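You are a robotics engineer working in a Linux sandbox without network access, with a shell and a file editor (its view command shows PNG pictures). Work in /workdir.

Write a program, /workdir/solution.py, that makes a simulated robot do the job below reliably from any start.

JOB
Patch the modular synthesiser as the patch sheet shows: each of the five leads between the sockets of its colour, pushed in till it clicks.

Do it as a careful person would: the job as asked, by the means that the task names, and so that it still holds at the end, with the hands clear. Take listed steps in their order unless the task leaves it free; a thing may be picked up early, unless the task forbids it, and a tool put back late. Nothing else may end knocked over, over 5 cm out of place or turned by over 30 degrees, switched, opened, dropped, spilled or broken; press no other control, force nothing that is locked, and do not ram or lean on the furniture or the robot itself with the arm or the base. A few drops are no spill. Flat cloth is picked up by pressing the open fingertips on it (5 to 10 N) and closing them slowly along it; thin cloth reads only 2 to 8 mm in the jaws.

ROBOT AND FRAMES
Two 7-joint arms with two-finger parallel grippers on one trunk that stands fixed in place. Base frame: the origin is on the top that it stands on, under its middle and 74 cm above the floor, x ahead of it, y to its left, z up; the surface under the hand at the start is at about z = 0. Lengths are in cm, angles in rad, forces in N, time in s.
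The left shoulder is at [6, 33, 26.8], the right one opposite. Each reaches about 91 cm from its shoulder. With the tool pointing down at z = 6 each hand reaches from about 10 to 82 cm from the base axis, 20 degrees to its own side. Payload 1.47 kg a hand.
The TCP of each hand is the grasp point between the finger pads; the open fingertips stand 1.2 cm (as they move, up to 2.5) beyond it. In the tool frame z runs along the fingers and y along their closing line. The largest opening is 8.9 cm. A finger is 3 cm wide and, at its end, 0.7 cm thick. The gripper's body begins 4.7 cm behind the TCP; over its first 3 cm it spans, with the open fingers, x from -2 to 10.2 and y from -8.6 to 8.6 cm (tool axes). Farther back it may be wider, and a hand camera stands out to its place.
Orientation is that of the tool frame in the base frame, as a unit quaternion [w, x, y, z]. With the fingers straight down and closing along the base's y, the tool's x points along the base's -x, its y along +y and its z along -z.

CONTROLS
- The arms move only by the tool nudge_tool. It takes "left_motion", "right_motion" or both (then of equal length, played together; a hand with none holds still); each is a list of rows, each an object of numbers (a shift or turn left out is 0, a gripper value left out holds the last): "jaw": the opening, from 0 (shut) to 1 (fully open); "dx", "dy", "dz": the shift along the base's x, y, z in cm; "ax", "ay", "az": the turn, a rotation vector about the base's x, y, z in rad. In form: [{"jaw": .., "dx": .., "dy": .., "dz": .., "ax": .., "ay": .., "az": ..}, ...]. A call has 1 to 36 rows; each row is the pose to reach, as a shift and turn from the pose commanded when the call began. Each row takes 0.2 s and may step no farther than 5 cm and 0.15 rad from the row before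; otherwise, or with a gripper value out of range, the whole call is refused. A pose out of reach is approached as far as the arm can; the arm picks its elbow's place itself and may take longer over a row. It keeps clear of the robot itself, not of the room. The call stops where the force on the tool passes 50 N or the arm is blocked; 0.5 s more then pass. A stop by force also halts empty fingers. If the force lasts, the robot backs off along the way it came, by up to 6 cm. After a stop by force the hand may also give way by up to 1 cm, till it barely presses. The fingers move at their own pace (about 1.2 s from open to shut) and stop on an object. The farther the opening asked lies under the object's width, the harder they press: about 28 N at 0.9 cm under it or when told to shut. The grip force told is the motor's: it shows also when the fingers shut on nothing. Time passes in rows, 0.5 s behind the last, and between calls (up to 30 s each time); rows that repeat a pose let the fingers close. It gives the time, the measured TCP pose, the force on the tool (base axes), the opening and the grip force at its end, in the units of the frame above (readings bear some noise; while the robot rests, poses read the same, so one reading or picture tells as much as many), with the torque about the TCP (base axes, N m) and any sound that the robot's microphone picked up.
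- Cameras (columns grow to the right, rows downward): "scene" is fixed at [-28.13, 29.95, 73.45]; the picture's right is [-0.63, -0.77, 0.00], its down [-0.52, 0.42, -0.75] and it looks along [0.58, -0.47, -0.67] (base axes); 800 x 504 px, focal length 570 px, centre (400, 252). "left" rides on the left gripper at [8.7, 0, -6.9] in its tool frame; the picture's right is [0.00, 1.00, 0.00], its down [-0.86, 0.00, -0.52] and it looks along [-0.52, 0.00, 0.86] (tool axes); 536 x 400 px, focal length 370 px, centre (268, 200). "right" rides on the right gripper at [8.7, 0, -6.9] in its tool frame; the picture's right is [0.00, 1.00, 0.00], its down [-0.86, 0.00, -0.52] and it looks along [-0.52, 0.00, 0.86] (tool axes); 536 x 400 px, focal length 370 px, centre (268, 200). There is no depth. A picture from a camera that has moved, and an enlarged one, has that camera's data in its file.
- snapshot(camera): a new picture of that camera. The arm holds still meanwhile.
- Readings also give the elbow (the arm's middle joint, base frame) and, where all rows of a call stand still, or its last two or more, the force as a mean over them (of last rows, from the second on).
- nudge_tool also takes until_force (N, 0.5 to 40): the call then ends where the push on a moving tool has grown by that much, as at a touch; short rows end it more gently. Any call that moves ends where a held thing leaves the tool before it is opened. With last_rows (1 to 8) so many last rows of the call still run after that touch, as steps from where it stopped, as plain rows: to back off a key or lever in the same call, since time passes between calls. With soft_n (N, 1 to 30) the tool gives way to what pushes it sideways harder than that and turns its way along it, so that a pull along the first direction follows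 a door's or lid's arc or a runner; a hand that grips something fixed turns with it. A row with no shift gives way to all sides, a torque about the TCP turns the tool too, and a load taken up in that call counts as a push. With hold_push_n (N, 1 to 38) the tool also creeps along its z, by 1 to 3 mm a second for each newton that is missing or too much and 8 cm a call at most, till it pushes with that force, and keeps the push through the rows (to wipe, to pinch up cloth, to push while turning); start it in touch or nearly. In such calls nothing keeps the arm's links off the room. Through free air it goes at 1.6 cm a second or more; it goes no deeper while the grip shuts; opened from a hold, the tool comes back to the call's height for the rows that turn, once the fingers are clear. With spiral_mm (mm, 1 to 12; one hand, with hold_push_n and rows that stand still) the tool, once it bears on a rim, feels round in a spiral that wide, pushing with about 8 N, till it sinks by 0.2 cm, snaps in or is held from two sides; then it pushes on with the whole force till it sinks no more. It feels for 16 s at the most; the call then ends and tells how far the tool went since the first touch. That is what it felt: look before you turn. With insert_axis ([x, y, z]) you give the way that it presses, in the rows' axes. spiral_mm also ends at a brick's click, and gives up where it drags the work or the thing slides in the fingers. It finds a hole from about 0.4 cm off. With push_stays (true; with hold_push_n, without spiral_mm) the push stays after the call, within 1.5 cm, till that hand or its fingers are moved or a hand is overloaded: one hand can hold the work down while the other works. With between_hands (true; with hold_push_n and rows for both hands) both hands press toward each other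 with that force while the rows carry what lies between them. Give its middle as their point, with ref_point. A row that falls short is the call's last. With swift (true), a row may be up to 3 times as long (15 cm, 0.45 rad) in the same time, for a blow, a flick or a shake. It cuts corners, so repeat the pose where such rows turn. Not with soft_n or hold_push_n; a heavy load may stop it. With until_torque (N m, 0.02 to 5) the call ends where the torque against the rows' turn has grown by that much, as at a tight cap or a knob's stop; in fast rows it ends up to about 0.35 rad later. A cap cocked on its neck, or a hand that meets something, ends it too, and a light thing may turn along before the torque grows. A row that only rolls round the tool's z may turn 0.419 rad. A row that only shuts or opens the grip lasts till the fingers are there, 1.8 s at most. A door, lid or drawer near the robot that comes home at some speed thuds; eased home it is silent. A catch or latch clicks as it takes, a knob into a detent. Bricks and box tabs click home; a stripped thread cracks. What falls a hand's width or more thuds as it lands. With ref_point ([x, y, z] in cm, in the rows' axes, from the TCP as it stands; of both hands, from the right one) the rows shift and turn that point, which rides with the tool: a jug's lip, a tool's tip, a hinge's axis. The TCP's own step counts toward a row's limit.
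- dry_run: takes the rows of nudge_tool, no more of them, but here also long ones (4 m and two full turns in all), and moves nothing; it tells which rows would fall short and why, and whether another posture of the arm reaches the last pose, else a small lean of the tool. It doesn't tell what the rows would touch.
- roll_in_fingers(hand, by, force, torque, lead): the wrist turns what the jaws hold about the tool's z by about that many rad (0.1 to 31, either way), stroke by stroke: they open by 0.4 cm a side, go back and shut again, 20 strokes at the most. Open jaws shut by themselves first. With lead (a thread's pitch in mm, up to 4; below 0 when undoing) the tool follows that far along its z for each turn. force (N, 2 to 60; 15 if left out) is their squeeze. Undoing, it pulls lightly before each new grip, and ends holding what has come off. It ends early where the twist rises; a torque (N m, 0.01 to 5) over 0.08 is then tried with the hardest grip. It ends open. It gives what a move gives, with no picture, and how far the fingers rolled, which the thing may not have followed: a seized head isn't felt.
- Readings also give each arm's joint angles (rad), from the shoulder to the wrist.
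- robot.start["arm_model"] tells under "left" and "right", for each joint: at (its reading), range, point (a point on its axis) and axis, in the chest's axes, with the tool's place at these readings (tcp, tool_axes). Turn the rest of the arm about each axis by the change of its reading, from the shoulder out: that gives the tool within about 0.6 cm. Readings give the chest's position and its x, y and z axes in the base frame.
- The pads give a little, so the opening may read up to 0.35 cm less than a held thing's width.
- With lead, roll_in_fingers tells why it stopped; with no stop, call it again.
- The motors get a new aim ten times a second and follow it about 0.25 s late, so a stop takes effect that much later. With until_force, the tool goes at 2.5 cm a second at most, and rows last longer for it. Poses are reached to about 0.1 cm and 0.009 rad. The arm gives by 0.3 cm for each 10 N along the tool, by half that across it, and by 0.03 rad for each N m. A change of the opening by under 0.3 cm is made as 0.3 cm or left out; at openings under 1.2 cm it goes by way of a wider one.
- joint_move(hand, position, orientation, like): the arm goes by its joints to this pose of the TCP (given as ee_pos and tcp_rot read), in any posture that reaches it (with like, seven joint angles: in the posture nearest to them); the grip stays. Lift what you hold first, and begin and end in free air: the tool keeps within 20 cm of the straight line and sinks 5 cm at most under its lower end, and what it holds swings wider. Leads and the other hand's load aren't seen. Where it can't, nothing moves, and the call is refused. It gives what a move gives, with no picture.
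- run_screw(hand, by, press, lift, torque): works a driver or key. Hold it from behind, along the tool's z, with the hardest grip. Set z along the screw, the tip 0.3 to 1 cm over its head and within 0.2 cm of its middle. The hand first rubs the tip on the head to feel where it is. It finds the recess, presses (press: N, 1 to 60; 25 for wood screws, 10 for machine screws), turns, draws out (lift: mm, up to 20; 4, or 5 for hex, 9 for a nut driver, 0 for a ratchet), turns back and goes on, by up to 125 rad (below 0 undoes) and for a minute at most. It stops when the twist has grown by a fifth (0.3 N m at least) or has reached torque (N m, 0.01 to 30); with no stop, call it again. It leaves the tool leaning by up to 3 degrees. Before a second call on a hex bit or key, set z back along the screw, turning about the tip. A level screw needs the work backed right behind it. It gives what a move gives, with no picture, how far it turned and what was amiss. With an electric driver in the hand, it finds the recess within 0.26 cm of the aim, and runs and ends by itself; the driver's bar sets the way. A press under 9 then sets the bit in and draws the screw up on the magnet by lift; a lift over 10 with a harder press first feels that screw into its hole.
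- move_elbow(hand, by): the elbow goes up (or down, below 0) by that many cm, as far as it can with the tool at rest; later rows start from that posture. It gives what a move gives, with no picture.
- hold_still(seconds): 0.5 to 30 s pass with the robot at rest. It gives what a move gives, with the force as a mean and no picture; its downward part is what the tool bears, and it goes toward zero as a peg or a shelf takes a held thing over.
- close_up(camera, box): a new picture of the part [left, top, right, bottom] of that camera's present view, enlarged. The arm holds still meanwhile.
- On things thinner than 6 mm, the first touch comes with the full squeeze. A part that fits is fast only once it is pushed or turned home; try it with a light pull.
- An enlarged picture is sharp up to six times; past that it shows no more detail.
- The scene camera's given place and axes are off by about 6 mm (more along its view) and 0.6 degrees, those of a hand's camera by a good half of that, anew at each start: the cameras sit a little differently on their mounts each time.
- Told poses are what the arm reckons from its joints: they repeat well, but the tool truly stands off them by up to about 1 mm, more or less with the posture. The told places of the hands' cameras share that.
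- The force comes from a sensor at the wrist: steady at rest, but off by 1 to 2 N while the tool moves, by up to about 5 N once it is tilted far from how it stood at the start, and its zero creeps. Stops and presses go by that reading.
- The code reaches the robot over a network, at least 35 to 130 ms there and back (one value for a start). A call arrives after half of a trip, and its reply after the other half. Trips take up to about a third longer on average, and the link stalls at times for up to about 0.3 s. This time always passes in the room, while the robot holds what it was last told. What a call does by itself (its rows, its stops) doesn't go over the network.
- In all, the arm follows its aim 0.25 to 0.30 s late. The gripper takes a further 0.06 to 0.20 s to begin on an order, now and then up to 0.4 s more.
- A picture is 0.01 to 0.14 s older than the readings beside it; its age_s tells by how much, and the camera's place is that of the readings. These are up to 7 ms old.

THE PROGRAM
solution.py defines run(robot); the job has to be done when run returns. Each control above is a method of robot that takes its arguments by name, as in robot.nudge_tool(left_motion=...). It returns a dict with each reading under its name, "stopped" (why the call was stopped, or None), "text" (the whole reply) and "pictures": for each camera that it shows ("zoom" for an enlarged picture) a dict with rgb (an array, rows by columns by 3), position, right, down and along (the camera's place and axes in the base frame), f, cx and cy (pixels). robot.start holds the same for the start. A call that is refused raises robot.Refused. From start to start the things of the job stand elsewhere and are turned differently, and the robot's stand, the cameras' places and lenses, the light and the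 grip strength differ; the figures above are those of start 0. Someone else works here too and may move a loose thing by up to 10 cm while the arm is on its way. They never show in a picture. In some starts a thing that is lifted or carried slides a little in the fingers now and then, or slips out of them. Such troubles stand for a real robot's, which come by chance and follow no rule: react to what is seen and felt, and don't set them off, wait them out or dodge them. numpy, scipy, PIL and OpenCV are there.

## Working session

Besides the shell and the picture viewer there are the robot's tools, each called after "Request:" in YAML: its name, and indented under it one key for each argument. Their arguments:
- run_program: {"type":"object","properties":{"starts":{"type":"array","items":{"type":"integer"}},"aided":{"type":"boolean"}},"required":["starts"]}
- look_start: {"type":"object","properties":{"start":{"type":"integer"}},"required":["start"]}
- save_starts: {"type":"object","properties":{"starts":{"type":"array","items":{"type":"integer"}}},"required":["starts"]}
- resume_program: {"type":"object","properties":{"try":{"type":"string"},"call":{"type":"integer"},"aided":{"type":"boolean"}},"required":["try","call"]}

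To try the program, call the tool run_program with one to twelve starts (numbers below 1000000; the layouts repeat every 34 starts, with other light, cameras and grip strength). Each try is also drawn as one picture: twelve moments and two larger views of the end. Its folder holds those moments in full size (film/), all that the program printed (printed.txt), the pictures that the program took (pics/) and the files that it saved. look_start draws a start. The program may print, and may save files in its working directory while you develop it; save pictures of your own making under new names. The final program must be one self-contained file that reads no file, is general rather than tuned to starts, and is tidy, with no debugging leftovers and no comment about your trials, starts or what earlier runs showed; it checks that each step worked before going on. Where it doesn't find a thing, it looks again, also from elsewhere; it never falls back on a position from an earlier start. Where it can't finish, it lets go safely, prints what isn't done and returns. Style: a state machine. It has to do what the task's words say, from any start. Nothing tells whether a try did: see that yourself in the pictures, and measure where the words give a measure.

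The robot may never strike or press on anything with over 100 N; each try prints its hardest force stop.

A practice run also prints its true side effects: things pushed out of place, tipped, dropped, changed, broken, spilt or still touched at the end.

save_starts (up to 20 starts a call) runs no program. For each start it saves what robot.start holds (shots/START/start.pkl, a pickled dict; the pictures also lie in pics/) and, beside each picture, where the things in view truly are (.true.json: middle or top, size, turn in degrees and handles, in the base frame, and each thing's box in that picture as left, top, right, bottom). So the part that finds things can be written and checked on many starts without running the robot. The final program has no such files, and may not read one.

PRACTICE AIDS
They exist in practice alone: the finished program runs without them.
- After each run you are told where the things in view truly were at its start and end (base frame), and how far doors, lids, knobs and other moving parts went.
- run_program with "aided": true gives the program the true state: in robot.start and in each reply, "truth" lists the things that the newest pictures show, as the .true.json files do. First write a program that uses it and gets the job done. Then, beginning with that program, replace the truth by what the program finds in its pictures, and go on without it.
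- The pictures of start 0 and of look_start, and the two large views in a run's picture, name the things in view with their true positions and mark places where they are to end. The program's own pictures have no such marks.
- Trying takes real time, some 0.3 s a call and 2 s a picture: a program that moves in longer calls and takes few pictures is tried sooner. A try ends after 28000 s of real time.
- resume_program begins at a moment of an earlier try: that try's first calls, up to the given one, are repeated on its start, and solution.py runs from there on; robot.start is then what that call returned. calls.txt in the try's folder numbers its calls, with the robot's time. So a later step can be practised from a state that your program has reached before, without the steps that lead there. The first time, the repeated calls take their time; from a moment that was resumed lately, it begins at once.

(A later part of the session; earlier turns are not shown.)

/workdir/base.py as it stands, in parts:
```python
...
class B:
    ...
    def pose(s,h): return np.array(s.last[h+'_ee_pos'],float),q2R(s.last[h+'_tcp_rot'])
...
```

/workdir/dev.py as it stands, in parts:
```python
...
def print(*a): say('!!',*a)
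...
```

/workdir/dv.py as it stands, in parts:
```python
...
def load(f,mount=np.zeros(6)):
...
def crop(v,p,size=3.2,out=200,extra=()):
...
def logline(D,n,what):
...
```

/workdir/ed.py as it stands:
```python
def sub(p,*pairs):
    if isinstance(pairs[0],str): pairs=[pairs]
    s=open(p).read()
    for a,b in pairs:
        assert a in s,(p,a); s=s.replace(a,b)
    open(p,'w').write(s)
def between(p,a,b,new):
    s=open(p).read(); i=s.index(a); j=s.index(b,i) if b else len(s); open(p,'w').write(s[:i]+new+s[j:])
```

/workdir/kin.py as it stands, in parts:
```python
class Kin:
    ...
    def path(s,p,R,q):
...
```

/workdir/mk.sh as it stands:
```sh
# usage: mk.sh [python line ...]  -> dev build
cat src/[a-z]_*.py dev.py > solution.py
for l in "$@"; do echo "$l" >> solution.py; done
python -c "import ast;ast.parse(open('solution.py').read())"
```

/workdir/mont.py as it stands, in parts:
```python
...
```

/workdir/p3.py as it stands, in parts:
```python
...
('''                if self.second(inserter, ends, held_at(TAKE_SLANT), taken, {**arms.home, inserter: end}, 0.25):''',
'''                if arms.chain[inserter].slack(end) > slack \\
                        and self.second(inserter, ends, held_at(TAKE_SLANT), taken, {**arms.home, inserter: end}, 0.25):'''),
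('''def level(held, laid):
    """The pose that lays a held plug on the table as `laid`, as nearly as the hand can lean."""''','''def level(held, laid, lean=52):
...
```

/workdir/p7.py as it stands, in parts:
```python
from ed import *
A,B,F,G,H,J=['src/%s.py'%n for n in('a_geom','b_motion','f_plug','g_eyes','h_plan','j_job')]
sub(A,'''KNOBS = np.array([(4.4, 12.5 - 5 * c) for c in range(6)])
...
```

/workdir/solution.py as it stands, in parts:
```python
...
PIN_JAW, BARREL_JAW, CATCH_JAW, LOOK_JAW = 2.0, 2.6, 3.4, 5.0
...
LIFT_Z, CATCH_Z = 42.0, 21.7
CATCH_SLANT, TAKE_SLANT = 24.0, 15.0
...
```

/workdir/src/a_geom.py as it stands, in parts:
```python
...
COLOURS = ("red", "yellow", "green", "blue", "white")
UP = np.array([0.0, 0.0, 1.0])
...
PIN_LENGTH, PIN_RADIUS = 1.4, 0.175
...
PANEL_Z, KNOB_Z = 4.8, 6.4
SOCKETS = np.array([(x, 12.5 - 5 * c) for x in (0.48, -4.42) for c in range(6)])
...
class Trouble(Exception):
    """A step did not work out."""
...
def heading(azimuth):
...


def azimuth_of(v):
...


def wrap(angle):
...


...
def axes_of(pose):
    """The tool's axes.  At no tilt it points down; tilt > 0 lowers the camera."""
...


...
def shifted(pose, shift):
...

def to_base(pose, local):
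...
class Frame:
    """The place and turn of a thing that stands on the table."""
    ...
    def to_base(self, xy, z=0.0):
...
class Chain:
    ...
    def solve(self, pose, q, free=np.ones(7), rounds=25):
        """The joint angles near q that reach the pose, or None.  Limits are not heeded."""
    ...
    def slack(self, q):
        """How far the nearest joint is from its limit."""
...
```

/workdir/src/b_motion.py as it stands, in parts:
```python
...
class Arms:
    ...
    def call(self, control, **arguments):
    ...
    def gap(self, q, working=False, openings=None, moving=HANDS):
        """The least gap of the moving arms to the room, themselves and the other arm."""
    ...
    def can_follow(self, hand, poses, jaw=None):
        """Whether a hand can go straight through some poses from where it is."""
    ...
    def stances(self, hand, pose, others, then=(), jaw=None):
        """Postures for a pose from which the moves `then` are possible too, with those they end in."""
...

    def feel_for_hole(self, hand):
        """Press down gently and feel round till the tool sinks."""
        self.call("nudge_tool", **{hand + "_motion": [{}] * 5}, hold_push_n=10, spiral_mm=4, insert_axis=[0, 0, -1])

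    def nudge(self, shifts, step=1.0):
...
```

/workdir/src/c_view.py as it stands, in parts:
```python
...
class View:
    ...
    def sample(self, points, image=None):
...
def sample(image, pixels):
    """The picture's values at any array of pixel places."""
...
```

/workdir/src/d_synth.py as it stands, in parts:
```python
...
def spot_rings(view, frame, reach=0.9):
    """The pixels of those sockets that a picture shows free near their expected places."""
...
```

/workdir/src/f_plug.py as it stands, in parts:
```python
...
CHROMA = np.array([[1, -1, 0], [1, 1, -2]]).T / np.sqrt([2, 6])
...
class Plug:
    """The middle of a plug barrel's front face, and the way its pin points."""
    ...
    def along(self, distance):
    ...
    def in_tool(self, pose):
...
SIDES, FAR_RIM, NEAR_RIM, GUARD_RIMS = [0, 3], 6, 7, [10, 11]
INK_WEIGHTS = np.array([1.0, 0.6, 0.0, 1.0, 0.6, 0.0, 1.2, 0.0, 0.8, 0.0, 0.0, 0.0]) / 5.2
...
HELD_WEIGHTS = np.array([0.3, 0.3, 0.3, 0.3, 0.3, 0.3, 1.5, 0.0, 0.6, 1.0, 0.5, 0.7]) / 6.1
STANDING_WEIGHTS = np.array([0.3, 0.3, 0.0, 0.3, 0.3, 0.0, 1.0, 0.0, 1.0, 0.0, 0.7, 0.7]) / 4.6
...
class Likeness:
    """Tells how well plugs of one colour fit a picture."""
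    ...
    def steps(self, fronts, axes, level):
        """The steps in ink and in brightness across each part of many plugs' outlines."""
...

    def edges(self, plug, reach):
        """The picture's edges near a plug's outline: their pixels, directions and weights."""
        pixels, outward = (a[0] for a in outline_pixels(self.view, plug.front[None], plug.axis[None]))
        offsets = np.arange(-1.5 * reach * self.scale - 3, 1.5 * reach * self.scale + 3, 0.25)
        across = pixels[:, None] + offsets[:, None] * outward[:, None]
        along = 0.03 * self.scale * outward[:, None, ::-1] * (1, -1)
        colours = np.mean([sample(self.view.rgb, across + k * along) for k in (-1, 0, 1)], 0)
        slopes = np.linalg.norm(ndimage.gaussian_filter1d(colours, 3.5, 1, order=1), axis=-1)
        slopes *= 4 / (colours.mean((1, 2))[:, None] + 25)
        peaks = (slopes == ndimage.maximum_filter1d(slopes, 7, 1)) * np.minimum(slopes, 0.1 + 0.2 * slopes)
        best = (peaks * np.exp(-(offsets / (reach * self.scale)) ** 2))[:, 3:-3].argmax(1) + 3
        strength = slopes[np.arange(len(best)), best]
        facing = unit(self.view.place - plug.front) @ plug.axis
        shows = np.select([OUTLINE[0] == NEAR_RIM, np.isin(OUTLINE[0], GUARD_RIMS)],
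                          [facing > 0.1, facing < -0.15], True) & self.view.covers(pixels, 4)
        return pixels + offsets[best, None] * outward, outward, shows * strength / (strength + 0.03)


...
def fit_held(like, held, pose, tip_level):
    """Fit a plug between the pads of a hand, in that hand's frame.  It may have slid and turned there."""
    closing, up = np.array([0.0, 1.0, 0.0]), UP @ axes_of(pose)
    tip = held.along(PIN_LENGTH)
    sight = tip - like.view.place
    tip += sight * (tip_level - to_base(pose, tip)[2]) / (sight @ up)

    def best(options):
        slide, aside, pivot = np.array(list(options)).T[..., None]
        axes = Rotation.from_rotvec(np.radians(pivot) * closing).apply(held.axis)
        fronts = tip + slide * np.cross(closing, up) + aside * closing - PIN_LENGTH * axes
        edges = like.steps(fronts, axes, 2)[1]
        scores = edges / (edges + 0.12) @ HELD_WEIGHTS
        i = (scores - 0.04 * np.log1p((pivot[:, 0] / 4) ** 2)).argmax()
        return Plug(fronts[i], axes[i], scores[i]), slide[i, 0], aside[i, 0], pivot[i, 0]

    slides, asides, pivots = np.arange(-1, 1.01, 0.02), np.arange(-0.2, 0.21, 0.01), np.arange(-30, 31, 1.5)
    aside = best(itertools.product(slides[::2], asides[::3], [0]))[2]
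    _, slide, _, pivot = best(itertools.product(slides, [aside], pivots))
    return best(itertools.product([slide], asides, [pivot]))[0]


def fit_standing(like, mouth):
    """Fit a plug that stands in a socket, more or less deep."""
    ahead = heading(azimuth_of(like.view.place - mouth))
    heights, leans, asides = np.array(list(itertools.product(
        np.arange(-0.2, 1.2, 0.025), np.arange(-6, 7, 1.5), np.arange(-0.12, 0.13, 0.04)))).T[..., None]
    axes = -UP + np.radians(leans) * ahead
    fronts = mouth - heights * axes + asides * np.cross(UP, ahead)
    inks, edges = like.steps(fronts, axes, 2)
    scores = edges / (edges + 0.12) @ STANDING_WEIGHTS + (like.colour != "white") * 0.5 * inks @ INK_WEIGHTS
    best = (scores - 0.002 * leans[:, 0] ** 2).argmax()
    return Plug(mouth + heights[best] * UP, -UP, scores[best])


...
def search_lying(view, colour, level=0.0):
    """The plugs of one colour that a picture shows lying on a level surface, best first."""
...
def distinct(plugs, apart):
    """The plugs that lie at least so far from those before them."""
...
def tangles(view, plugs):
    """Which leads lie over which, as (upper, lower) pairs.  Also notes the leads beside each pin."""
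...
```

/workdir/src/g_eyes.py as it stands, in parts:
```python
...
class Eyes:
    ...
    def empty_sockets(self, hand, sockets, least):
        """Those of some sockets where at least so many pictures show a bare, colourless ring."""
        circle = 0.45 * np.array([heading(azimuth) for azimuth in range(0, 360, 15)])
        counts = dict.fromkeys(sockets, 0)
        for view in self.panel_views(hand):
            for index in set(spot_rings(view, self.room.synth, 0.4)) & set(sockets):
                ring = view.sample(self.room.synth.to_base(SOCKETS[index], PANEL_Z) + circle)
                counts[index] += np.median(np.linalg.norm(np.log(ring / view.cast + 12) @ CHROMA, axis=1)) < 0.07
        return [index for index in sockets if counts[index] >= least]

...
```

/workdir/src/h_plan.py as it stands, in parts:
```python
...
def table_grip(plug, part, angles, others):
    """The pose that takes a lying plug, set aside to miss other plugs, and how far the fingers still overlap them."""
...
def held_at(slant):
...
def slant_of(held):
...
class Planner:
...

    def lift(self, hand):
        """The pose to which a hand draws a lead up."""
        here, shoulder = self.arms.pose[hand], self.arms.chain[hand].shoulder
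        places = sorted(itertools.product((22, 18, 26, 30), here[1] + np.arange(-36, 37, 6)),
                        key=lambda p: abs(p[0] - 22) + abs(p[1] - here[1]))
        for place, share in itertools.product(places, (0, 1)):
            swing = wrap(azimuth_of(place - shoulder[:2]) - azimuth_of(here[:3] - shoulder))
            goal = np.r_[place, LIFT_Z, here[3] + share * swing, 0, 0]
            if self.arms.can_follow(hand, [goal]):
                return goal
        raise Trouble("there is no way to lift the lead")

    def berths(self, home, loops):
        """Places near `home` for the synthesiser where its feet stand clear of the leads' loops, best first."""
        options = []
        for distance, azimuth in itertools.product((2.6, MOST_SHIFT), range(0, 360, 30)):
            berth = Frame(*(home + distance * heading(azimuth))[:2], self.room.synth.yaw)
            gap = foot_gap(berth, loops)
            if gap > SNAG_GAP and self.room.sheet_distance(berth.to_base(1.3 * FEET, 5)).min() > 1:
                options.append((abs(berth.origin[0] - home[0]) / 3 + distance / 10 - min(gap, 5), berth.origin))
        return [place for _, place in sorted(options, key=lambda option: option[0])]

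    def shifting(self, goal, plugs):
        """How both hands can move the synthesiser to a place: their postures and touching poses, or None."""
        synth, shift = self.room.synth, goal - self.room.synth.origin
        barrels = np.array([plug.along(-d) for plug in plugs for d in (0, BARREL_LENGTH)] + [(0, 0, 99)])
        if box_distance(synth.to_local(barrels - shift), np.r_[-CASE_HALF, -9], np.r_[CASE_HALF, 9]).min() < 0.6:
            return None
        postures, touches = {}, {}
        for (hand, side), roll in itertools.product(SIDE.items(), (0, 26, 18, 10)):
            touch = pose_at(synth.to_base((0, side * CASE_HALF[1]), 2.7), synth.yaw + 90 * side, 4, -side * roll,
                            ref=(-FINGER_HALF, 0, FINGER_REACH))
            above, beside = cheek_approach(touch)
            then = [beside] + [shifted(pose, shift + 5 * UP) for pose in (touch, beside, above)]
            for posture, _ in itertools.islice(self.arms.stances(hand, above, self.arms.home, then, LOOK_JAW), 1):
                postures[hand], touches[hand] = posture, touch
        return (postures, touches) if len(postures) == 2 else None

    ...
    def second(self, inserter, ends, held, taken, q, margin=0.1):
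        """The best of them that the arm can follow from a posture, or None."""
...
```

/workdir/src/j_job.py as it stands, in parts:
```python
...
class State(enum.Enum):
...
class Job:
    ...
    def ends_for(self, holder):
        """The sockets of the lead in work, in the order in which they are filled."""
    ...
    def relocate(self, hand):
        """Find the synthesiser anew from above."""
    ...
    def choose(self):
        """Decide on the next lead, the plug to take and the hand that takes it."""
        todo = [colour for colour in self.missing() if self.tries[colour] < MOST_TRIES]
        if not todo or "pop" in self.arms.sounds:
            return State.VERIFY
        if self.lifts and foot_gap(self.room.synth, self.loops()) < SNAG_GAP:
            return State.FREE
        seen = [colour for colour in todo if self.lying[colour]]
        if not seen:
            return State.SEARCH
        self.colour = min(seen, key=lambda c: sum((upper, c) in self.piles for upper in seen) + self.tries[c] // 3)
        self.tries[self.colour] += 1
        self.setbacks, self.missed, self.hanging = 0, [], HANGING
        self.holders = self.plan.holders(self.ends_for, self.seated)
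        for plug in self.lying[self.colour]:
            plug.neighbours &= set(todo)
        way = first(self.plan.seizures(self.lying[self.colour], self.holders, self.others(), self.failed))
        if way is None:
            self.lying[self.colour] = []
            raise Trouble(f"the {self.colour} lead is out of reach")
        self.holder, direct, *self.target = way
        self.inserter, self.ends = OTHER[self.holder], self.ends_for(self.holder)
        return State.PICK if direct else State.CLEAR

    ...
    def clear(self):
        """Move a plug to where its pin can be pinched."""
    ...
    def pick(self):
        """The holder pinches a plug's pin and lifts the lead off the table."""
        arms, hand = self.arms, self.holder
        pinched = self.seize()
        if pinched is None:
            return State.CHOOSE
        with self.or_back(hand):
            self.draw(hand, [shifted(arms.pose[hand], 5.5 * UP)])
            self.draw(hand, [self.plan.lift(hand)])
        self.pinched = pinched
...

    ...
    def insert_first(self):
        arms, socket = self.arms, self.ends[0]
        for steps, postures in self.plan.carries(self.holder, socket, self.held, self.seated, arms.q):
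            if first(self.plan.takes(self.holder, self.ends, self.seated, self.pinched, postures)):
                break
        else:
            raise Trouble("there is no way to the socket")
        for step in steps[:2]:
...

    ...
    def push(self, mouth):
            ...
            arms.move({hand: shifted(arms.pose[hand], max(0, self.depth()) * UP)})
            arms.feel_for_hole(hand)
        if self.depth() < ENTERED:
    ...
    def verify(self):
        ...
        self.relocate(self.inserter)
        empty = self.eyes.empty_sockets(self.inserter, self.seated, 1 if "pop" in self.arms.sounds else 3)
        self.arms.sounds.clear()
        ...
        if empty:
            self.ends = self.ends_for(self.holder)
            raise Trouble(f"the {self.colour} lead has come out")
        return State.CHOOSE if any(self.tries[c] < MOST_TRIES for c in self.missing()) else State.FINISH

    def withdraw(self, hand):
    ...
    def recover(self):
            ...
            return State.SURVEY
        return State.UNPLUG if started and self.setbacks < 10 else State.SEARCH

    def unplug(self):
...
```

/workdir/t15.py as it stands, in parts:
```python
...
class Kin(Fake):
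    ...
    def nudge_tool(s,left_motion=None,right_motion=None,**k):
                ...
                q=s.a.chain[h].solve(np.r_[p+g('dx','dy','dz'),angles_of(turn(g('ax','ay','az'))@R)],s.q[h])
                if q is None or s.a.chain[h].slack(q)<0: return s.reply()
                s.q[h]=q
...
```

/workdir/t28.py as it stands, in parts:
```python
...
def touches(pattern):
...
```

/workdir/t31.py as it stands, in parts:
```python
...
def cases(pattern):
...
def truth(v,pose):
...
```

```bash
cd /workdir && cat > p8.py <<'E'
from ed import *
A,B,F,G,H,J=['src/%s.py'%n for n in('a_geom','b_motion','f_plug','g_eyes','h_plan','j_job')]
between(H,'    def lift(self, hand):','    def berths(','''    def lift(self, hand):
        """The poses by which a hand draws a lead up."""
        here, shoulder = self.arms.pose[hand], self.arms.chain[hand].shoulder
        bearing = azimuth_of(here[:3] - shoulder)
        places = sorted(itertools.product((22, 18, 26, 30), here[1] + np.arange(-36, 37, 6)),
                        key=lambda p: abs(p[0] - 22) + abs(p[1] - here[1]))
        for via, place, share in itertools.product(([], [shifted(here, 6 * heading(bearing) + 10 * UP)]), places, (0, 1)):
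            swing = wrap(azimuth_of(place - shoulder[:2]) - bearing)
            poses = via + [np.r_[place, LIFT_Z, here[3] + share * swing, 0, 0]]
            if self.arms.can_follow(hand, poses):
                return poses
        raise Trouble("there is no way to lift the lead")

''')
sub(J,'[self.plan.lift(hand)]','self.plan.lift(hand)')
sub(H,'''            then = [beside] + [shifted(pose, shift + 5 * UP) for pose in (touch, beside, above)]
            for posture, _ in itertools.islice(self.arms.stances(hand, above, self.arms.home, then, LOOK_JAW), 1):
                postures[hand], touches[hand] = posture, touch
''','''            then = [beside, shifted(beside, 7 * UP), shifted(above, shift), shifted(touch, shift + 7 * UP)]
            for posture, last in itertools.islice(self.arms.stances(hand, above, self.arms.home, then, LOOK_JAW), 1):
                landed = self.arms.chain[hand].solve(shifted(touch, shift), last)
                if landed is not None and self.arms.chain[hand].slack(landed) > 0.02:
                    postures[hand], touches[hand] = posture, touch
''')
sub(H,'''                if arms.chain[inserter].slack(end) > slack \\
                        and self.second(inserter, ends, held_at(TAKE_SLANT), taken, {**arms.home, inserter: end}, 0.25):
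''','''                alone = {**arms.home, inserter: end}
                if (not slack or arms.chain[inserter].slack(end) > slack and arms.gap(alone, True) > 0.3) \\
                        and self.second(inserter, ends, held_at(TAKE_SLANT), taken, alone, 0.25):
''')
sub('t15.py',"s.a.chain[h].slack(q)<0:","s.a.chain[h].slack(q-[0,0,0,.1*(q[3]>2),0,0,0])<0:")
E
python p8.py; cat t31.py; cat > t65.py <<'E'
from dv import *
rows=[]
for f in sorted(glob.glob('runs/02[67]_*/v*_pick_*.pkl'))[int(sys.argv[1])::2]:
    v=load(f)
    if 'zoom' not in v.d['pictures']: continue
    D=os.path.dirname(f); n=int(os.path.basename(f)[1:4]); p=logline(D,n,'refine_lying'); c=v.d['colour']
    if p is None: continue
    t=time.time(); found={k:[q for q in search_lying(v,k) if q.score>(.8 if k=='white' else .66)][:2] for k in COLOURS}
    found[c]=distinct([p]+found[c],1.15)[:2]; tangles(v,found); oth=[q for l in found.values() for q in l if q is not p]
    ov=table_grip(p,'pin',(0,0),oth)[1]
    T=[(t['name'][:3],np.array(t['centre'])) for t in v.d['truth'] if 'mini plug' in t['name']]
    false=[(k,q.front.round(1),round(q.score,2)) for k,l in found.items() for q in l if min([np.linalg.norm(q.along(-.9)-x) for nm,x in T if nm==k[:3]]+[9])>.7]
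    rows.append(time.time()-t)
    if p.neighbours or ov>.1 or false: print(f[5:],p.neighbours,'ov %.2f'%ov,'near',[(nm,round(float(np.linalg.norm(p.along(-.9)-x)),1)) for nm,x in T if .5<np.linalg.norm(p.along(-.9)-x)<3.5],'false',false)
print(len(rows),np.mean(rows))
E
export OMP_NUM_THREADS=1; python t65.py 0 & python t65.py 1; wait
```

```text
from dv import *
import types
m=sys.modules['solmod']=types.ModuleType('solmod')
for k,v in list(globals().items()):
    if isinstance(v,type): setattr(m,k,v)
def job(f): return pickle.load(open(f,'rb'))[0]
def cases(pattern):
    for D in sorted(glob.glob(pattern)):
        L=open(D+'/log.txt').read().split('\n')
        for i,l in enumerate(L):
            if l.startswith('INSERT'):
                n=int(l.split()[1][1:]); seg=[]
                for x in L[i+1:]:
                    if not x.startswith('  '): break
                    seg.append(x)
                k=[i for i,x in enumerate(seg) if 'held_plug' in x]
                if not k: continue
                k=k[0]; j=job(D+'/job%03d.pk'%n); v=load(glob.glob(D+'/v%03d_*'%int(seg[k].split()[0][1:]))[0])
                z=float(re.search(r"\[\('\w+', \[\S+ \S+ (\S+)\]",seg[k-1]).group(1)); pose=v.d['pose'][v.d['hand']]
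                yield D[5:8]+'s'+D.split('start')[1]+'#%d'%n,j,v,pose,PANEL_Z+pose[2]-z
def truth(v,pose):
    t=min(truth_plugs(v),key=lambda t:np.linalg.norm(t['centre']-to_base(pose,(0,0,2.4))))
    return to_tool(pose,t['centre']),t['tilt']
PIV=(-15,-10,-6,-3,0,3,6,10,15)
def curve(like,held,pose,tip_level):
    closing, up = np.array([0.0, 1.0, 0.0]), UP @ axes_of(pose); fits=[]
    for pivot in PIV:
        axis = turn(np.radians(pivot) * closing) @ held.axis
        tip = held.along(-BARREL_LENGTH / 2) + (BARREL_LENGTH / 2 + PIN_LENGTH) * axis
        sight = tip - like.view.place
        tip += sight * (tip_level - to_base(pose, tip)[2]) / (sight @ up)
        family = Family(Plug(tip - PIN_LENGTH * axis, axis), [0.02 * up, 0.05 * closing, 0.4 * np.cross(up, closing)],
                        [0.015 * closing, 0.012 * np.cross(axis, closing)])
        fits.append(family.fit([like], 200, np.outer((-1,-.66,-.33,.33,.66,1),(0,0,1,0,0))))
    return fits
if __name__=='__main__':
  for tag,j,v,pose,lev in cases(sys.argv[1]):
    like=Likeness(v.in_tool(pose),j.colour,j.held.front,0 if j.colour=='white' else .5)
    F=curve(like,j.held,pose,lev); c,t=truth(v,pose); s=np.array([f.score for f in F])
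    print('%-12s'%tag,j.colour[0],'true %d'%t,'dc',(c-j.held.along(-.9))[::2],'%.2f'%s[4],(100*(s-s[4])).round().astype(int),'dtip %.2f'%((F[4].along(1.4)-j.held.along(1.4))@np.cross(UP@axes_of(pose),[0,1,0])),'ex',np.array([(f.along(-.9)-c)[0] for f in F])[[2,4,6]])
026_start4/v392_pick_green.pkl {'green'} ov 0.00 near [('gre', 2.6)] false []
027_start36/v388_pick_red.pkl {'red'} ov 0.00 near [] false []
027_start36/v546_pick_red.pkl set() ov 0.00 near [('red', 1.7)] false [('red', array([  6.4, -12.2,   0.7]), 0.64)]
027_start36/v579_pick_red.pkl set() ov 0.00 near [('red', 1.6)] false [('red', array([  6.6, -12.6,   0.6]), 0.6)]
027_start36/v611_pick_red.pkl set() ov 0.00 near [('red', 1.6)] false [('red', array([  6.5, -12.7,   0.6]), 0.64)]
027_start36/v643_pick_red.pkl set() ov 0.00 near [('red', 1.5)] false [('red', array([  6.5, -12.8,   0.6]), 0.67)]
027_start36/v675_pick_red.pkl set() ov 0.00 near [('red', 1.5)] false [('red', array([  6.4, -12.8,   0.6]), 0.69)]
027_start38/v155_pick_green.pkl {'green'} ov 0.00 near [('gre', 2.8)] false []
027_start59/v392_pick_green.pkl {'green'} ov 0.00 near [] false []
76 0.6325717787993582
026_start4/v394_pick_green.pkl {'green'} ov 0.00 near [('gre', 2.6)] false []
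70 0.7173972504479544
```

```bash
cd /workdir && cat > t66.py <<'E'
from t31 import *
out=[]
for tag,j,v,pose,lev in cases(sys.argv[1]):
    try: c,t=truth(v,pose)
    except Exception: continue
    like=Likeness(v.in_tool(pose),j.colour,j.held.front); held=j.held
    closing, up = np.array([0.0, 1.0, 0.0]), UP @ axes_of(pose); hz=np.cross(closing,up)
    f=fit_held(like,held,pose,lev)
    e=(f.along(-.9)-c)@hz; e0=(held.along(-.9)-c)@hz; sl=(f.along(1.4)-held.along(1.4))@hz
    out.append((e,e0,sl))
    if abs(e)>.16 or abs(sl)>.3: print(tag,j.colour,'err %.2f prior err %.2f tipslide %.2f piv %.0f true tilt %d score %.2f dz %.2f'%(e,e0,sl,slant_of(f)-slant_of(held),t,f.score,lev-to_base(pose,held.along(1.4))[2]))
print(len(out),np.percentile(np.abs(out),(50,90,97),axis=0))
E
export OMP_NUM_THREADS=1; python t66.py 'runs/026*' > tmp/o0 & python t66.py 'runs/027*' > tmp/o1; wait; cat tmp/o0 tmp/o1; python - <<'E'
from t31 import *
ims=[]
for tag,j,v,pose,lev in cases('runs/027_start45'):
    if j.colour=='blue':
        vt=v.in_tool(pose); f=fit_held(Likeness(vt,j.colour,j.held.front),j.held,pose,lev); ims.append(crop(vt,f,2.8,420,[j.held]))
cv2.imwrite('tmp/a.png',np.hstack(ims))
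E
```

```text
026s1#179 white err -0.05 prior err -0.31 tipslide 0.31 piv -2 true tilt 0 score 0.76 dz -0.08
026s10#91 red err 0.22 prior err -0.07 tipslide 0.29 piv 0 true tilt 0 score 0.82 dz -0.21
026s10#127 red err 0.19 prior err -0.02 tipslide 0.21 piv 0 true tilt 2 score 0.69 dz 0.02
026s10#178 white err 0.30 prior err -0.03 tipslide 0.28 piv 2 true tilt 1 score 0.74 dz -0.11
026s14#188 white err 0.01 prior err -0.29 tipslide 0.30 piv 0 true tilt 1 score 0.75 dz -0.14
026s14#270 yellow err -0.01 prior err -0.39 tipslide 0.38 piv 0 true tilt 1 score 0.82 dz -0.08
026s16#88 red err 0.16 prior err 0.03 tipslide 0.07 piv 2 true tilt 1 score 0.83 dz -0.03
026s16#372 green err 0.16 prior err 0.29 tipslide -0.07 piv -1 true tilt 1 score 0.77 dz 0.17
026s19#75 red err -0.05 prior err -0.63 tipslide 0.59 piv 0 true tilt 2 score 0.74 dz -0.29
026s19#273 yellow err -0.01 prior err -0.32 tipslide 0.32 piv 0 true tilt 0 score 0.69 dz -0.05
026s21#73 red err 0.26 prior err -0.18 tipslide 0.44 piv 0 true tilt 0 score 0.83 dz -0.26
026s21#114 red err -0.18 prior err -0.10 tipslide -0.07 piv 0 true tilt 2 score 0.64 dz 0.15
026s21#157 white err -0.17 prior err -0.44 tipslide 0.27 piv 0 true tilt 1 score 0.76 dz -0.11
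026s25#204 white err -0.17 prior err -0.02 tipslide -0.15 piv 0 true tilt 3 score 0.67 dz 0.00
026s4#183 white err 0.08 prior err -0.55 tipslide 0.62 piv 0 true tilt 2 score 0.67 dz -0.20
026s4#357 yellow err -0.17 prior err -0.02 tipslide -0.15 piv 0 true tilt 1 score 0.75 dz 0.11
026s8#91 red err -0.02 prior err -0.30 tipslide 0.34 piv -2 true tilt 0 score 0.82 dz 0.08
026s8#127 red err 0.17 prior err 0.08 tipslide -0.10 piv 4 true tilt 1 score 0.71 dz 0.02
026s8#174 white err 0.04 prior err -0.28 tipslide 0.32 piv 0 true tilt 1 score 0.66 dz -0.19
64 [[0.08 0.08 0.12]
 [0.17 0.3  0.32]
 [0.23 0.45 0.46]]
027s37#87 white err -0.04 prior err -0.45 tipslide 0.41 piv 0 true tilt 1 score 0.78 dz -0.14
027s37#179 green err 0.18 prior err -0.28 tipslide 0.46 piv 0 true tilt 0 score 0.81 dz -0.13
027s37#258 yellow err 0.02 prior err -0.43 tipslide 0.57 piv -3 true tilt 1 score 0.75 dz -0.09
027s37#440 red err 0.27 prior err 0.10 tipslide 0.11 piv 2 true tilt 1 score 0.82 dz -0.02
027s37#539 blue err 0.14 prior err -0.37 tipslide 0.45 piv 2 true tilt 1 score 0.82 dz -0.26
027s38#86 white err 0.06 prior err -0.41 tipslide 0.48 piv 0 true tilt 2 score 0.76 dz -0.06
027s42#382 blue err -0.17 prior err -0.36 tipslide 0.19 piv 0 true tilt 0 score 0.72 dz -0.07
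027s42#464 yellow err -0.41 prior err 0.21 tipslide -0.69 piv 2 true tilt 1 score 0.67 dz 0.10
027s44#79 white err 0.02 prior err -0.26 tipslide 0.34 piv -2 true tilt 1 score 0.77 dz -0.02
027s44#169 green err 0.18 prior err -0.06 tipslide 0.23 piv 0 true tilt 1 score 0.82 dz -0.11
027s44#381 red err 0.12 prior err -0.48 tipslide 0.61 piv 0 true tilt 0 score 0.83 dz -0.14
027s44#472 blue err 0.14 prior err -0.22 tipslide 0.36 piv 0 true tilt 1 score 0.75 dz -0.06
027s45#77 white err 0.03 prior err -0.48 tipslide 0.57 piv -2 true tilt 1 score 0.76 dz -0.19
027s45#127 white err 0.00 prior err 0.20 tipslide -0.44 piv 6 true tilt 7 score 0.71 dz 0.25
027s45#187 green err 0.03 prior err -0.24 tipslide 0.33 piv -2 true tilt 0 score 0.82 dz -0.09
027s45#532 blue err -0.49 prior err -0.37 tipslide -0.18 piv 1 true tilt 0 score 0.71 dz -0.22
027s45#547 blue err -1.27 prior err -0.67 tipslide -0.60 piv 0 true tilt 11 score 0.71 dz 0.37
027s53#71 white err -0.01 prior err -0.56 tipslide 0.62 piv -1 true tilt 2 score 0.75 dz -0.16
027s53#233 yellow err -0.22 prior err -0.11 tipslide -0.11 piv 0 true tilt 1 score 0.75 dz -0.00
027s58#106 white err -0.06 prior err -0.33 tipslide 0.32 piv -2 true tilt 0 score 0.79 dz -0.20
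027s58#233 yellow err 0.21 prior err -0.42 tipslide 0.62 piv 0 true tilt 1 score 0.84 dz -0.27
027s58#322 red err 0.18 prior err 0.06 tipslide 0.13 piv 0 true tilt 1 score 0.80 dz -0.03
027s61#71 white err -0.02 prior err -0.32 tipslide 0.31 piv 0 true tilt 0 score 0.78 dz -0.12
027s61#295 yellow err 0.07 prior err -0.67 tipslide 0.74 piv 0 true tilt 1 score 0.81 dz -0.16
027s65#74 white err -0.11 prior err -0.68 tipslide 0.57 piv 0 true tilt 2 score 0.72 dz -0.18
027s65#151 green err 0.04 prior err -0.60 tipslide 0.70 piv -2 true tilt 1 score 0.82 dz -0.16
027s65#327 yellow err -0.18 prior err -0.75 tipslide 0.63 piv -2 true tilt 1 score 0.80 dz -0.08
86 [[0.06 0.11 0.14]
 [0.18 0.44 0.57]
 [0.33 0.67 0.65]]
```

View /workdir/tmp/a.png

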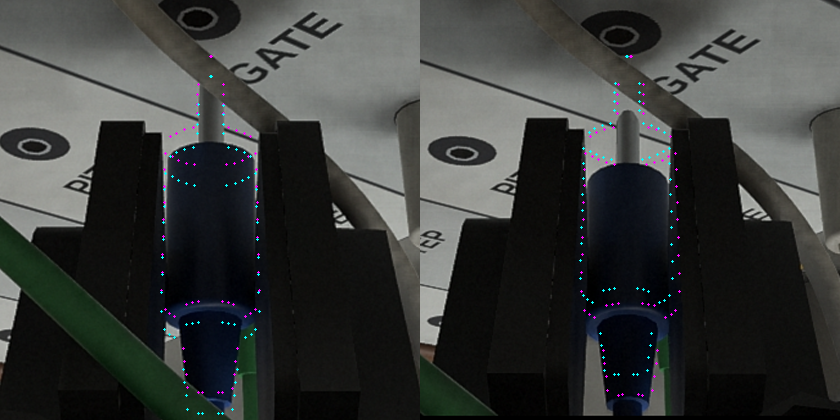

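```bash
cd /workdir && cat > t67.py <<'E'
from t31 import *
def fh(like, held, pose, tip_level, wi, sat, wr):
    closing, up = np.array([0.0, 1.0, 0.0]), UP @ axes_of(pose)
    tip = held.along(PIN_LENGTH); sight = tip - like.view.place
    tip += sight * (tip_level - to_base(pose, tip)[2]) / (sight @ up)
    def best(options):
        slide, aside, pivot = np.array(list(options)).T[..., None]
        axes = Rotation.from_rotvec(np.radians(pivot) * closing).apply(held.axis)
        fronts = tip + slide * np.cross(closing, up) + aside * closing - PIN_LENGTH * axes
        inks,edges = like.steps(fronts, axes, 2)
        scores = edges / (edges + sat) @ HELD_WEIGHTS + (like.colour!='white')*(wi*inks@INK_WEIGHTS+wr*inks[:,FAR_RIM])
        i = (scores - 0.04 * np.log1p((pivot[:, 0] / 4) ** 2)).argmax()
        return Plug(fronts[i], axes[i], scores[i]), slide[i, 0], aside[i, 0], pivot[i, 0]
    slides, asides, pivots = np.arange(-1.2, 1.21, 0.025), np.arange(-0.2, 0.21, 0.01), np.arange(-30, 31, 1.5)
    aside = best(itertools.product(slides[::2], asides[::3], [0]))[2]
    _, slide, _, pivot = best(itertools.product(slides, [aside], pivots))
    return best(itertools.product([slide], asides, [pivot]))[0]
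V=[(0,.12,0),(.5,.12,0),(0,.12,.3),(0,.25,.3)]; out=[]
for tag,j,v,pose,lev in cases(sys.argv[1]):
    try: c,t=truth(v,pose)
    except Exception: continue
    like=Likeness(v.in_tool(pose),j.colour,j.held.front); hz=np.cross([0,1,0],UP@axes_of(pose))
    F=[fh(like,j.held,pose,lev,*x) for x in V]; e=np.array([(f.along(-.9)-c)@hz for f in F]); out.append(e)
    if abs(e).max()>.25: print(tag,j.colour,e,np.array([slant_of(f)-slant_of(j.held) for f in F]).round(),t)
print(np.percentile(np.abs(out),(50,90,97),axis=0),np.mean(out,0))
E
export OMP_NUM_THREADS=1; python t67.py 'runs/026*' > tmp/o0 & python t67.py 'runs/027*' > tmp/o1; wait; cat tmp/o0 tmp/o1
```

```text
026s10#178 white [0.3 0.3 0.3 0.3] [2. 2. 2. 2.] 1
026s21#73 red [0.26 0.29 0.31 0.29] [0. 0. 0. 0.] 0
[[0.07 0.06 0.06 0.05]
 [0.17 0.17 0.19 0.17]
 [0.22 0.24 0.23 0.23]] [-0.01  0.    0.01  0.01]
027s37#440 red [0.26 0.26 0.26 0.26] [2. 2. 2. 2.] 1
027s42#464 yellow [-0.41 -0.41 -0.41 -0.44] [2. 2. 2. 2.] 1
027s45#532 blue [-0.5  -0.03 -0.03 -0.  ] [ 1. -3. -3. -3.] 0
[[0.06 0.07 0.07 0.07]
 [0.17 0.16 0.16 0.16]
 [0.24 0.22 0.23 0.23]] [-0.01  0.01  0.02  0.02]
```

```bash
cd /workdir && cat > t68.py <<'E'
from dv import *
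circle=np.array([heading(a) for a in range(0,360,15)]); E=[];W=[]
for f in sorted(glob.glob('runs/02[67]*/v*_verify_*.pkl')):
    v=load(f); S=Frame(*v.d['synth']); R=spot_rings(v,S,.4)
    for i in R:
        c=S.to_base(SOCKETS[i],PANEL_Z); ring=v.sample(c+.45*circle); ch=np.median(np.linalg.norm(np.log(ring/v.cast+12)@CHROMA,axis=1))
        dark=np.median(ring.mean(1))/np.percentile(v.sample(c+1.2*circle).mean(1),70); d2=np.percentile(ring.mean(1),85)/np.percentile(v.sample(c+1.2*circle).mean(1),70)
        (E if i in(5,11) else W).append((f[5:22],i,round(float(ch),2),round(float(dark),2),round(float(d2),2)))
print(len(E),np.percentile([e[2:] for e in E],(0,50,90,100),axis=0)); print([w for w in W if w[2]<.09])
E
python t68.py
```

```text
51 [[0.01 0.4  0.42]
 [0.03 0.51 0.62]
 [0.04 0.62 0.85]
 [0.04 0.73 1.12]]
[('026_start1/v647_v', 3, 0.04, 0.58, 0.76), ('026_start19/v397_', 1, 0.03, 0.5, 0.6), ('026_start19/v397_', 3, 0.03, 0.55, 0.63), ('026_start19/v397_', 4, 0.03, 0.58, 0.64), ('026_start19/v397_', 6, 0.02, 0.48, 0.58), ('026_start19/v397_', 8, 0.02, 0.51, 0.62), ('026_start4/v779_v', 0, 0.03, 0.33, 0.38), ('026_start4/v779_v', 1, 0.02, 0.37, 0.43), ('027_start37/v599_', 10, 0.04, 0.53, 0.61), ('027_start37/v603_', 10, 0.05, 0.51, 0.54), ('027_start42/v540_', 9, 0.04, 0.38, 0.51), ('027_start42/v540_', 10, 0.03, 0.44, 0.52), ('027_start44/v532_', 9, 0.05, 0.6, 0.67), ('027_start44/v532_', 10, 0.02, 0.55, 0.59), ('027_start58/v601_', 4, 0.02, 0.41, 0.54), ('027_start58/v601_', 8, 0.03, 0.38, 0.4), ('027_start58/v603_', 4, 0.02, 0.38, 0.41), ('027_start58/v603_', 8, 0.04, 0.35, 0.38), ('027_start58/v605_', 4, 0.02, 0.4, 0.42), ('027_start58/v605_', 8, 0.02, 0.36, 0.38), ('027_start58/v607_', 4, 0.03, 0.42, 0.52), ('027_start58/v607_', 8, 0.02, 0.43, 0.54), ('027_start58/v607_',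 9, 0.03, 0.52, 0.59), ('027_start58/v607_', 10, 0.04, 0.48, 0.5), ('027_start65/v570_', 9, 0.02, 0.58, 0.66), ('027_start65/v570_', 10, 0.03, 0.56, 0.65)]
```

```bash
cd /workdir && cat > p9.py <<'E'
from ed import *
A,B,F,G,H,J=['src/%s.py'%n for n in('a_geom','b_motion','f_plug','g_eyes','h_plan','j_job')]
sub(F,'''        edges = like.steps(fronts, axes, 2)[1]
        scores = edges / (edges + 0.12) @ HELD_WEIGHTS
''','''        scores = like.sharp_scores(fronts, axes, HELD_WEIGHTS)
''')
sub(F,'''    inks, edges = like.steps(fronts, axes, 2)
    scores = edges / (edges + 0.12) @ STANDING_WEIGHTS + (like.colour != "white") * 0.5 * inks @ INK_WEIGHTS
''','''    scores = like.sharp_scores(fronts, axes, STANDING_WEIGHTS)
''')
sub(F,'''    def edges(self, plug, reach):''','''    def sharp_scores(self, fronts, axes, weights):
        """The scores of many plugs close by, mainly by the edges along chosen parts of their outlines."""
        inks, edges = self.steps(fronts, axes, 2)
        return edges / (edges + 0.12) @ weights + (self.colour != "white") * 0.5 * inks @ INK_WEIGHTS

    def edges(self, plug, reach):''')
sub(F,'np.arange(-1, 1.01, 0.02), np.arange(-0.2','np.arange(-1.2, 1.21, 0.025), np.arange(-0.2')
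sub(B,'''    def feel_for_hole(self, hand):
        """Press down gently and feel round till the tool sinks."""
        self.call("nudge_tool", **{hand + "_motion": [{}] * 5}, hold_push_n=10, spiral_mm=4, insert_axis=[0, 0, -1])
''','''    def feel_for_hole(self, hand, width):
        """Press down gently and feel round, so many mm wide, till the tool sinks."""
        self.call("nudge_tool", **{hand + "_motion": [{}] * 5}, hold_push_n=10, spiral_mm=width, insert_axis=[0, 0, -1])
''')
sub(J,'arms.feel_for_hole(hand)','arms.feel_for_hole(hand, 6 if self.setbacks else 4)')
sub(G,'''        return [index for index in sockets if counts[index] >= least]''','''        return sorted((index for index in sockets if counts[index] >= least), key=counts.get)''')
sub(G,'show a bare, colourless ring."""','show a bare ring, the surest last."""')
between(J,'''        empty = self.eyes.empty_sockets(self.inserter, self.seated''','''        return State.CHOOSE if any(''','''        popped = "pop" in self.arms.sounds
        self.arms.sounds.clear()
        empty = self.eyes.empty_sockets(self.inserter, self.seated, 1 if popped else 3)
        # A white plug in the shade looks much like a bare socket, so it takes a sound to doubt it.
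        for socket in [i for i in empty if self.seated[i] != "white"] or (empty[-1:] if popped else []):
            print(f"The {self.seated.pop(socket)} lead has come out.")
''')
sub(J,'''        seen = [colour for colour in todo if self.lying[colour]]
''','''        for colour in todo:
            if any(socket in self.seated for socket in self.patch[colour]):
                self.colour, self.setbacks = colour, 0
                self.tries[colour] += 2
                return State.UNPLUG
        seen = [colour for colour in todo if self.lying[colour]]
''')
sub(J,'''        return State.UNPLUG if started and self.setbacks < 10 else State.SEARCH
''','''        return State.CHOOSE if started else State.SEARCH
''')
sub(J,'''        arms, socket = self.arms, self.ends[0]
        self.relocate(self.inserter)
        if self.eyes.empty_sockets(self.inserter, [socket], 2):
            del self.seated[socket]
            return State.SEARCH
''','''        self.ends = self.ends_for(self.holder)
        arms, socket = self.arms, self.ends[0]
        self.relocate(self.inserter)
''')
E
python p9.py && grep -n "def unplug" -A32 src/j_job.py | head -8; bash mk.sh "LIMIT=1100" "MAXTROUBLE=3" "LEADS=2" && OMP_NUM_THREADS=1 timeout 200 python t15.py "[32]" & cd /workdir; sleep 1; OMP_NUM_THREADS=1 timeout 200 python t15.py "[31,20]"; wait
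```

```text
550:    def unplug(self):
551-        """Pull out the one seated plug of a lead whose other plug is loose."""
552-        self.ends = self.ends_for(self.holder)
553-        arms, socket = self.arms, self.ends[0]
554-        self.relocate(self.inserter)
555-        held, taken = held_at(CATCH_SLANT), set(self.seated) - {socket}
556-        mate = self.plan.socket(socket) + (0, SIDE[self.holder], 0)
557-        for hand, azimuth in itertools.product((self.inserter, self.holder),
  FREE (array([0. , 2.6, 0. ]), np.float64(5.1))32  *wL0/-25 wL gR0/-8 yR *rR0/-38 rR *bL0/37 bR | 627s 330c gap 0.2 cpu 22
  FREE (array([-1.3 , -2.25,  0.  ]), np.float64(4.6))31  wL9/-8 gR yL *rR0/-25^ rR *bL0/-52 bR | 611s 317c gap 0.2 cpu 31
20  wL gR yL *bL bL | 475s 246c gap 0.2 cpu 24
```

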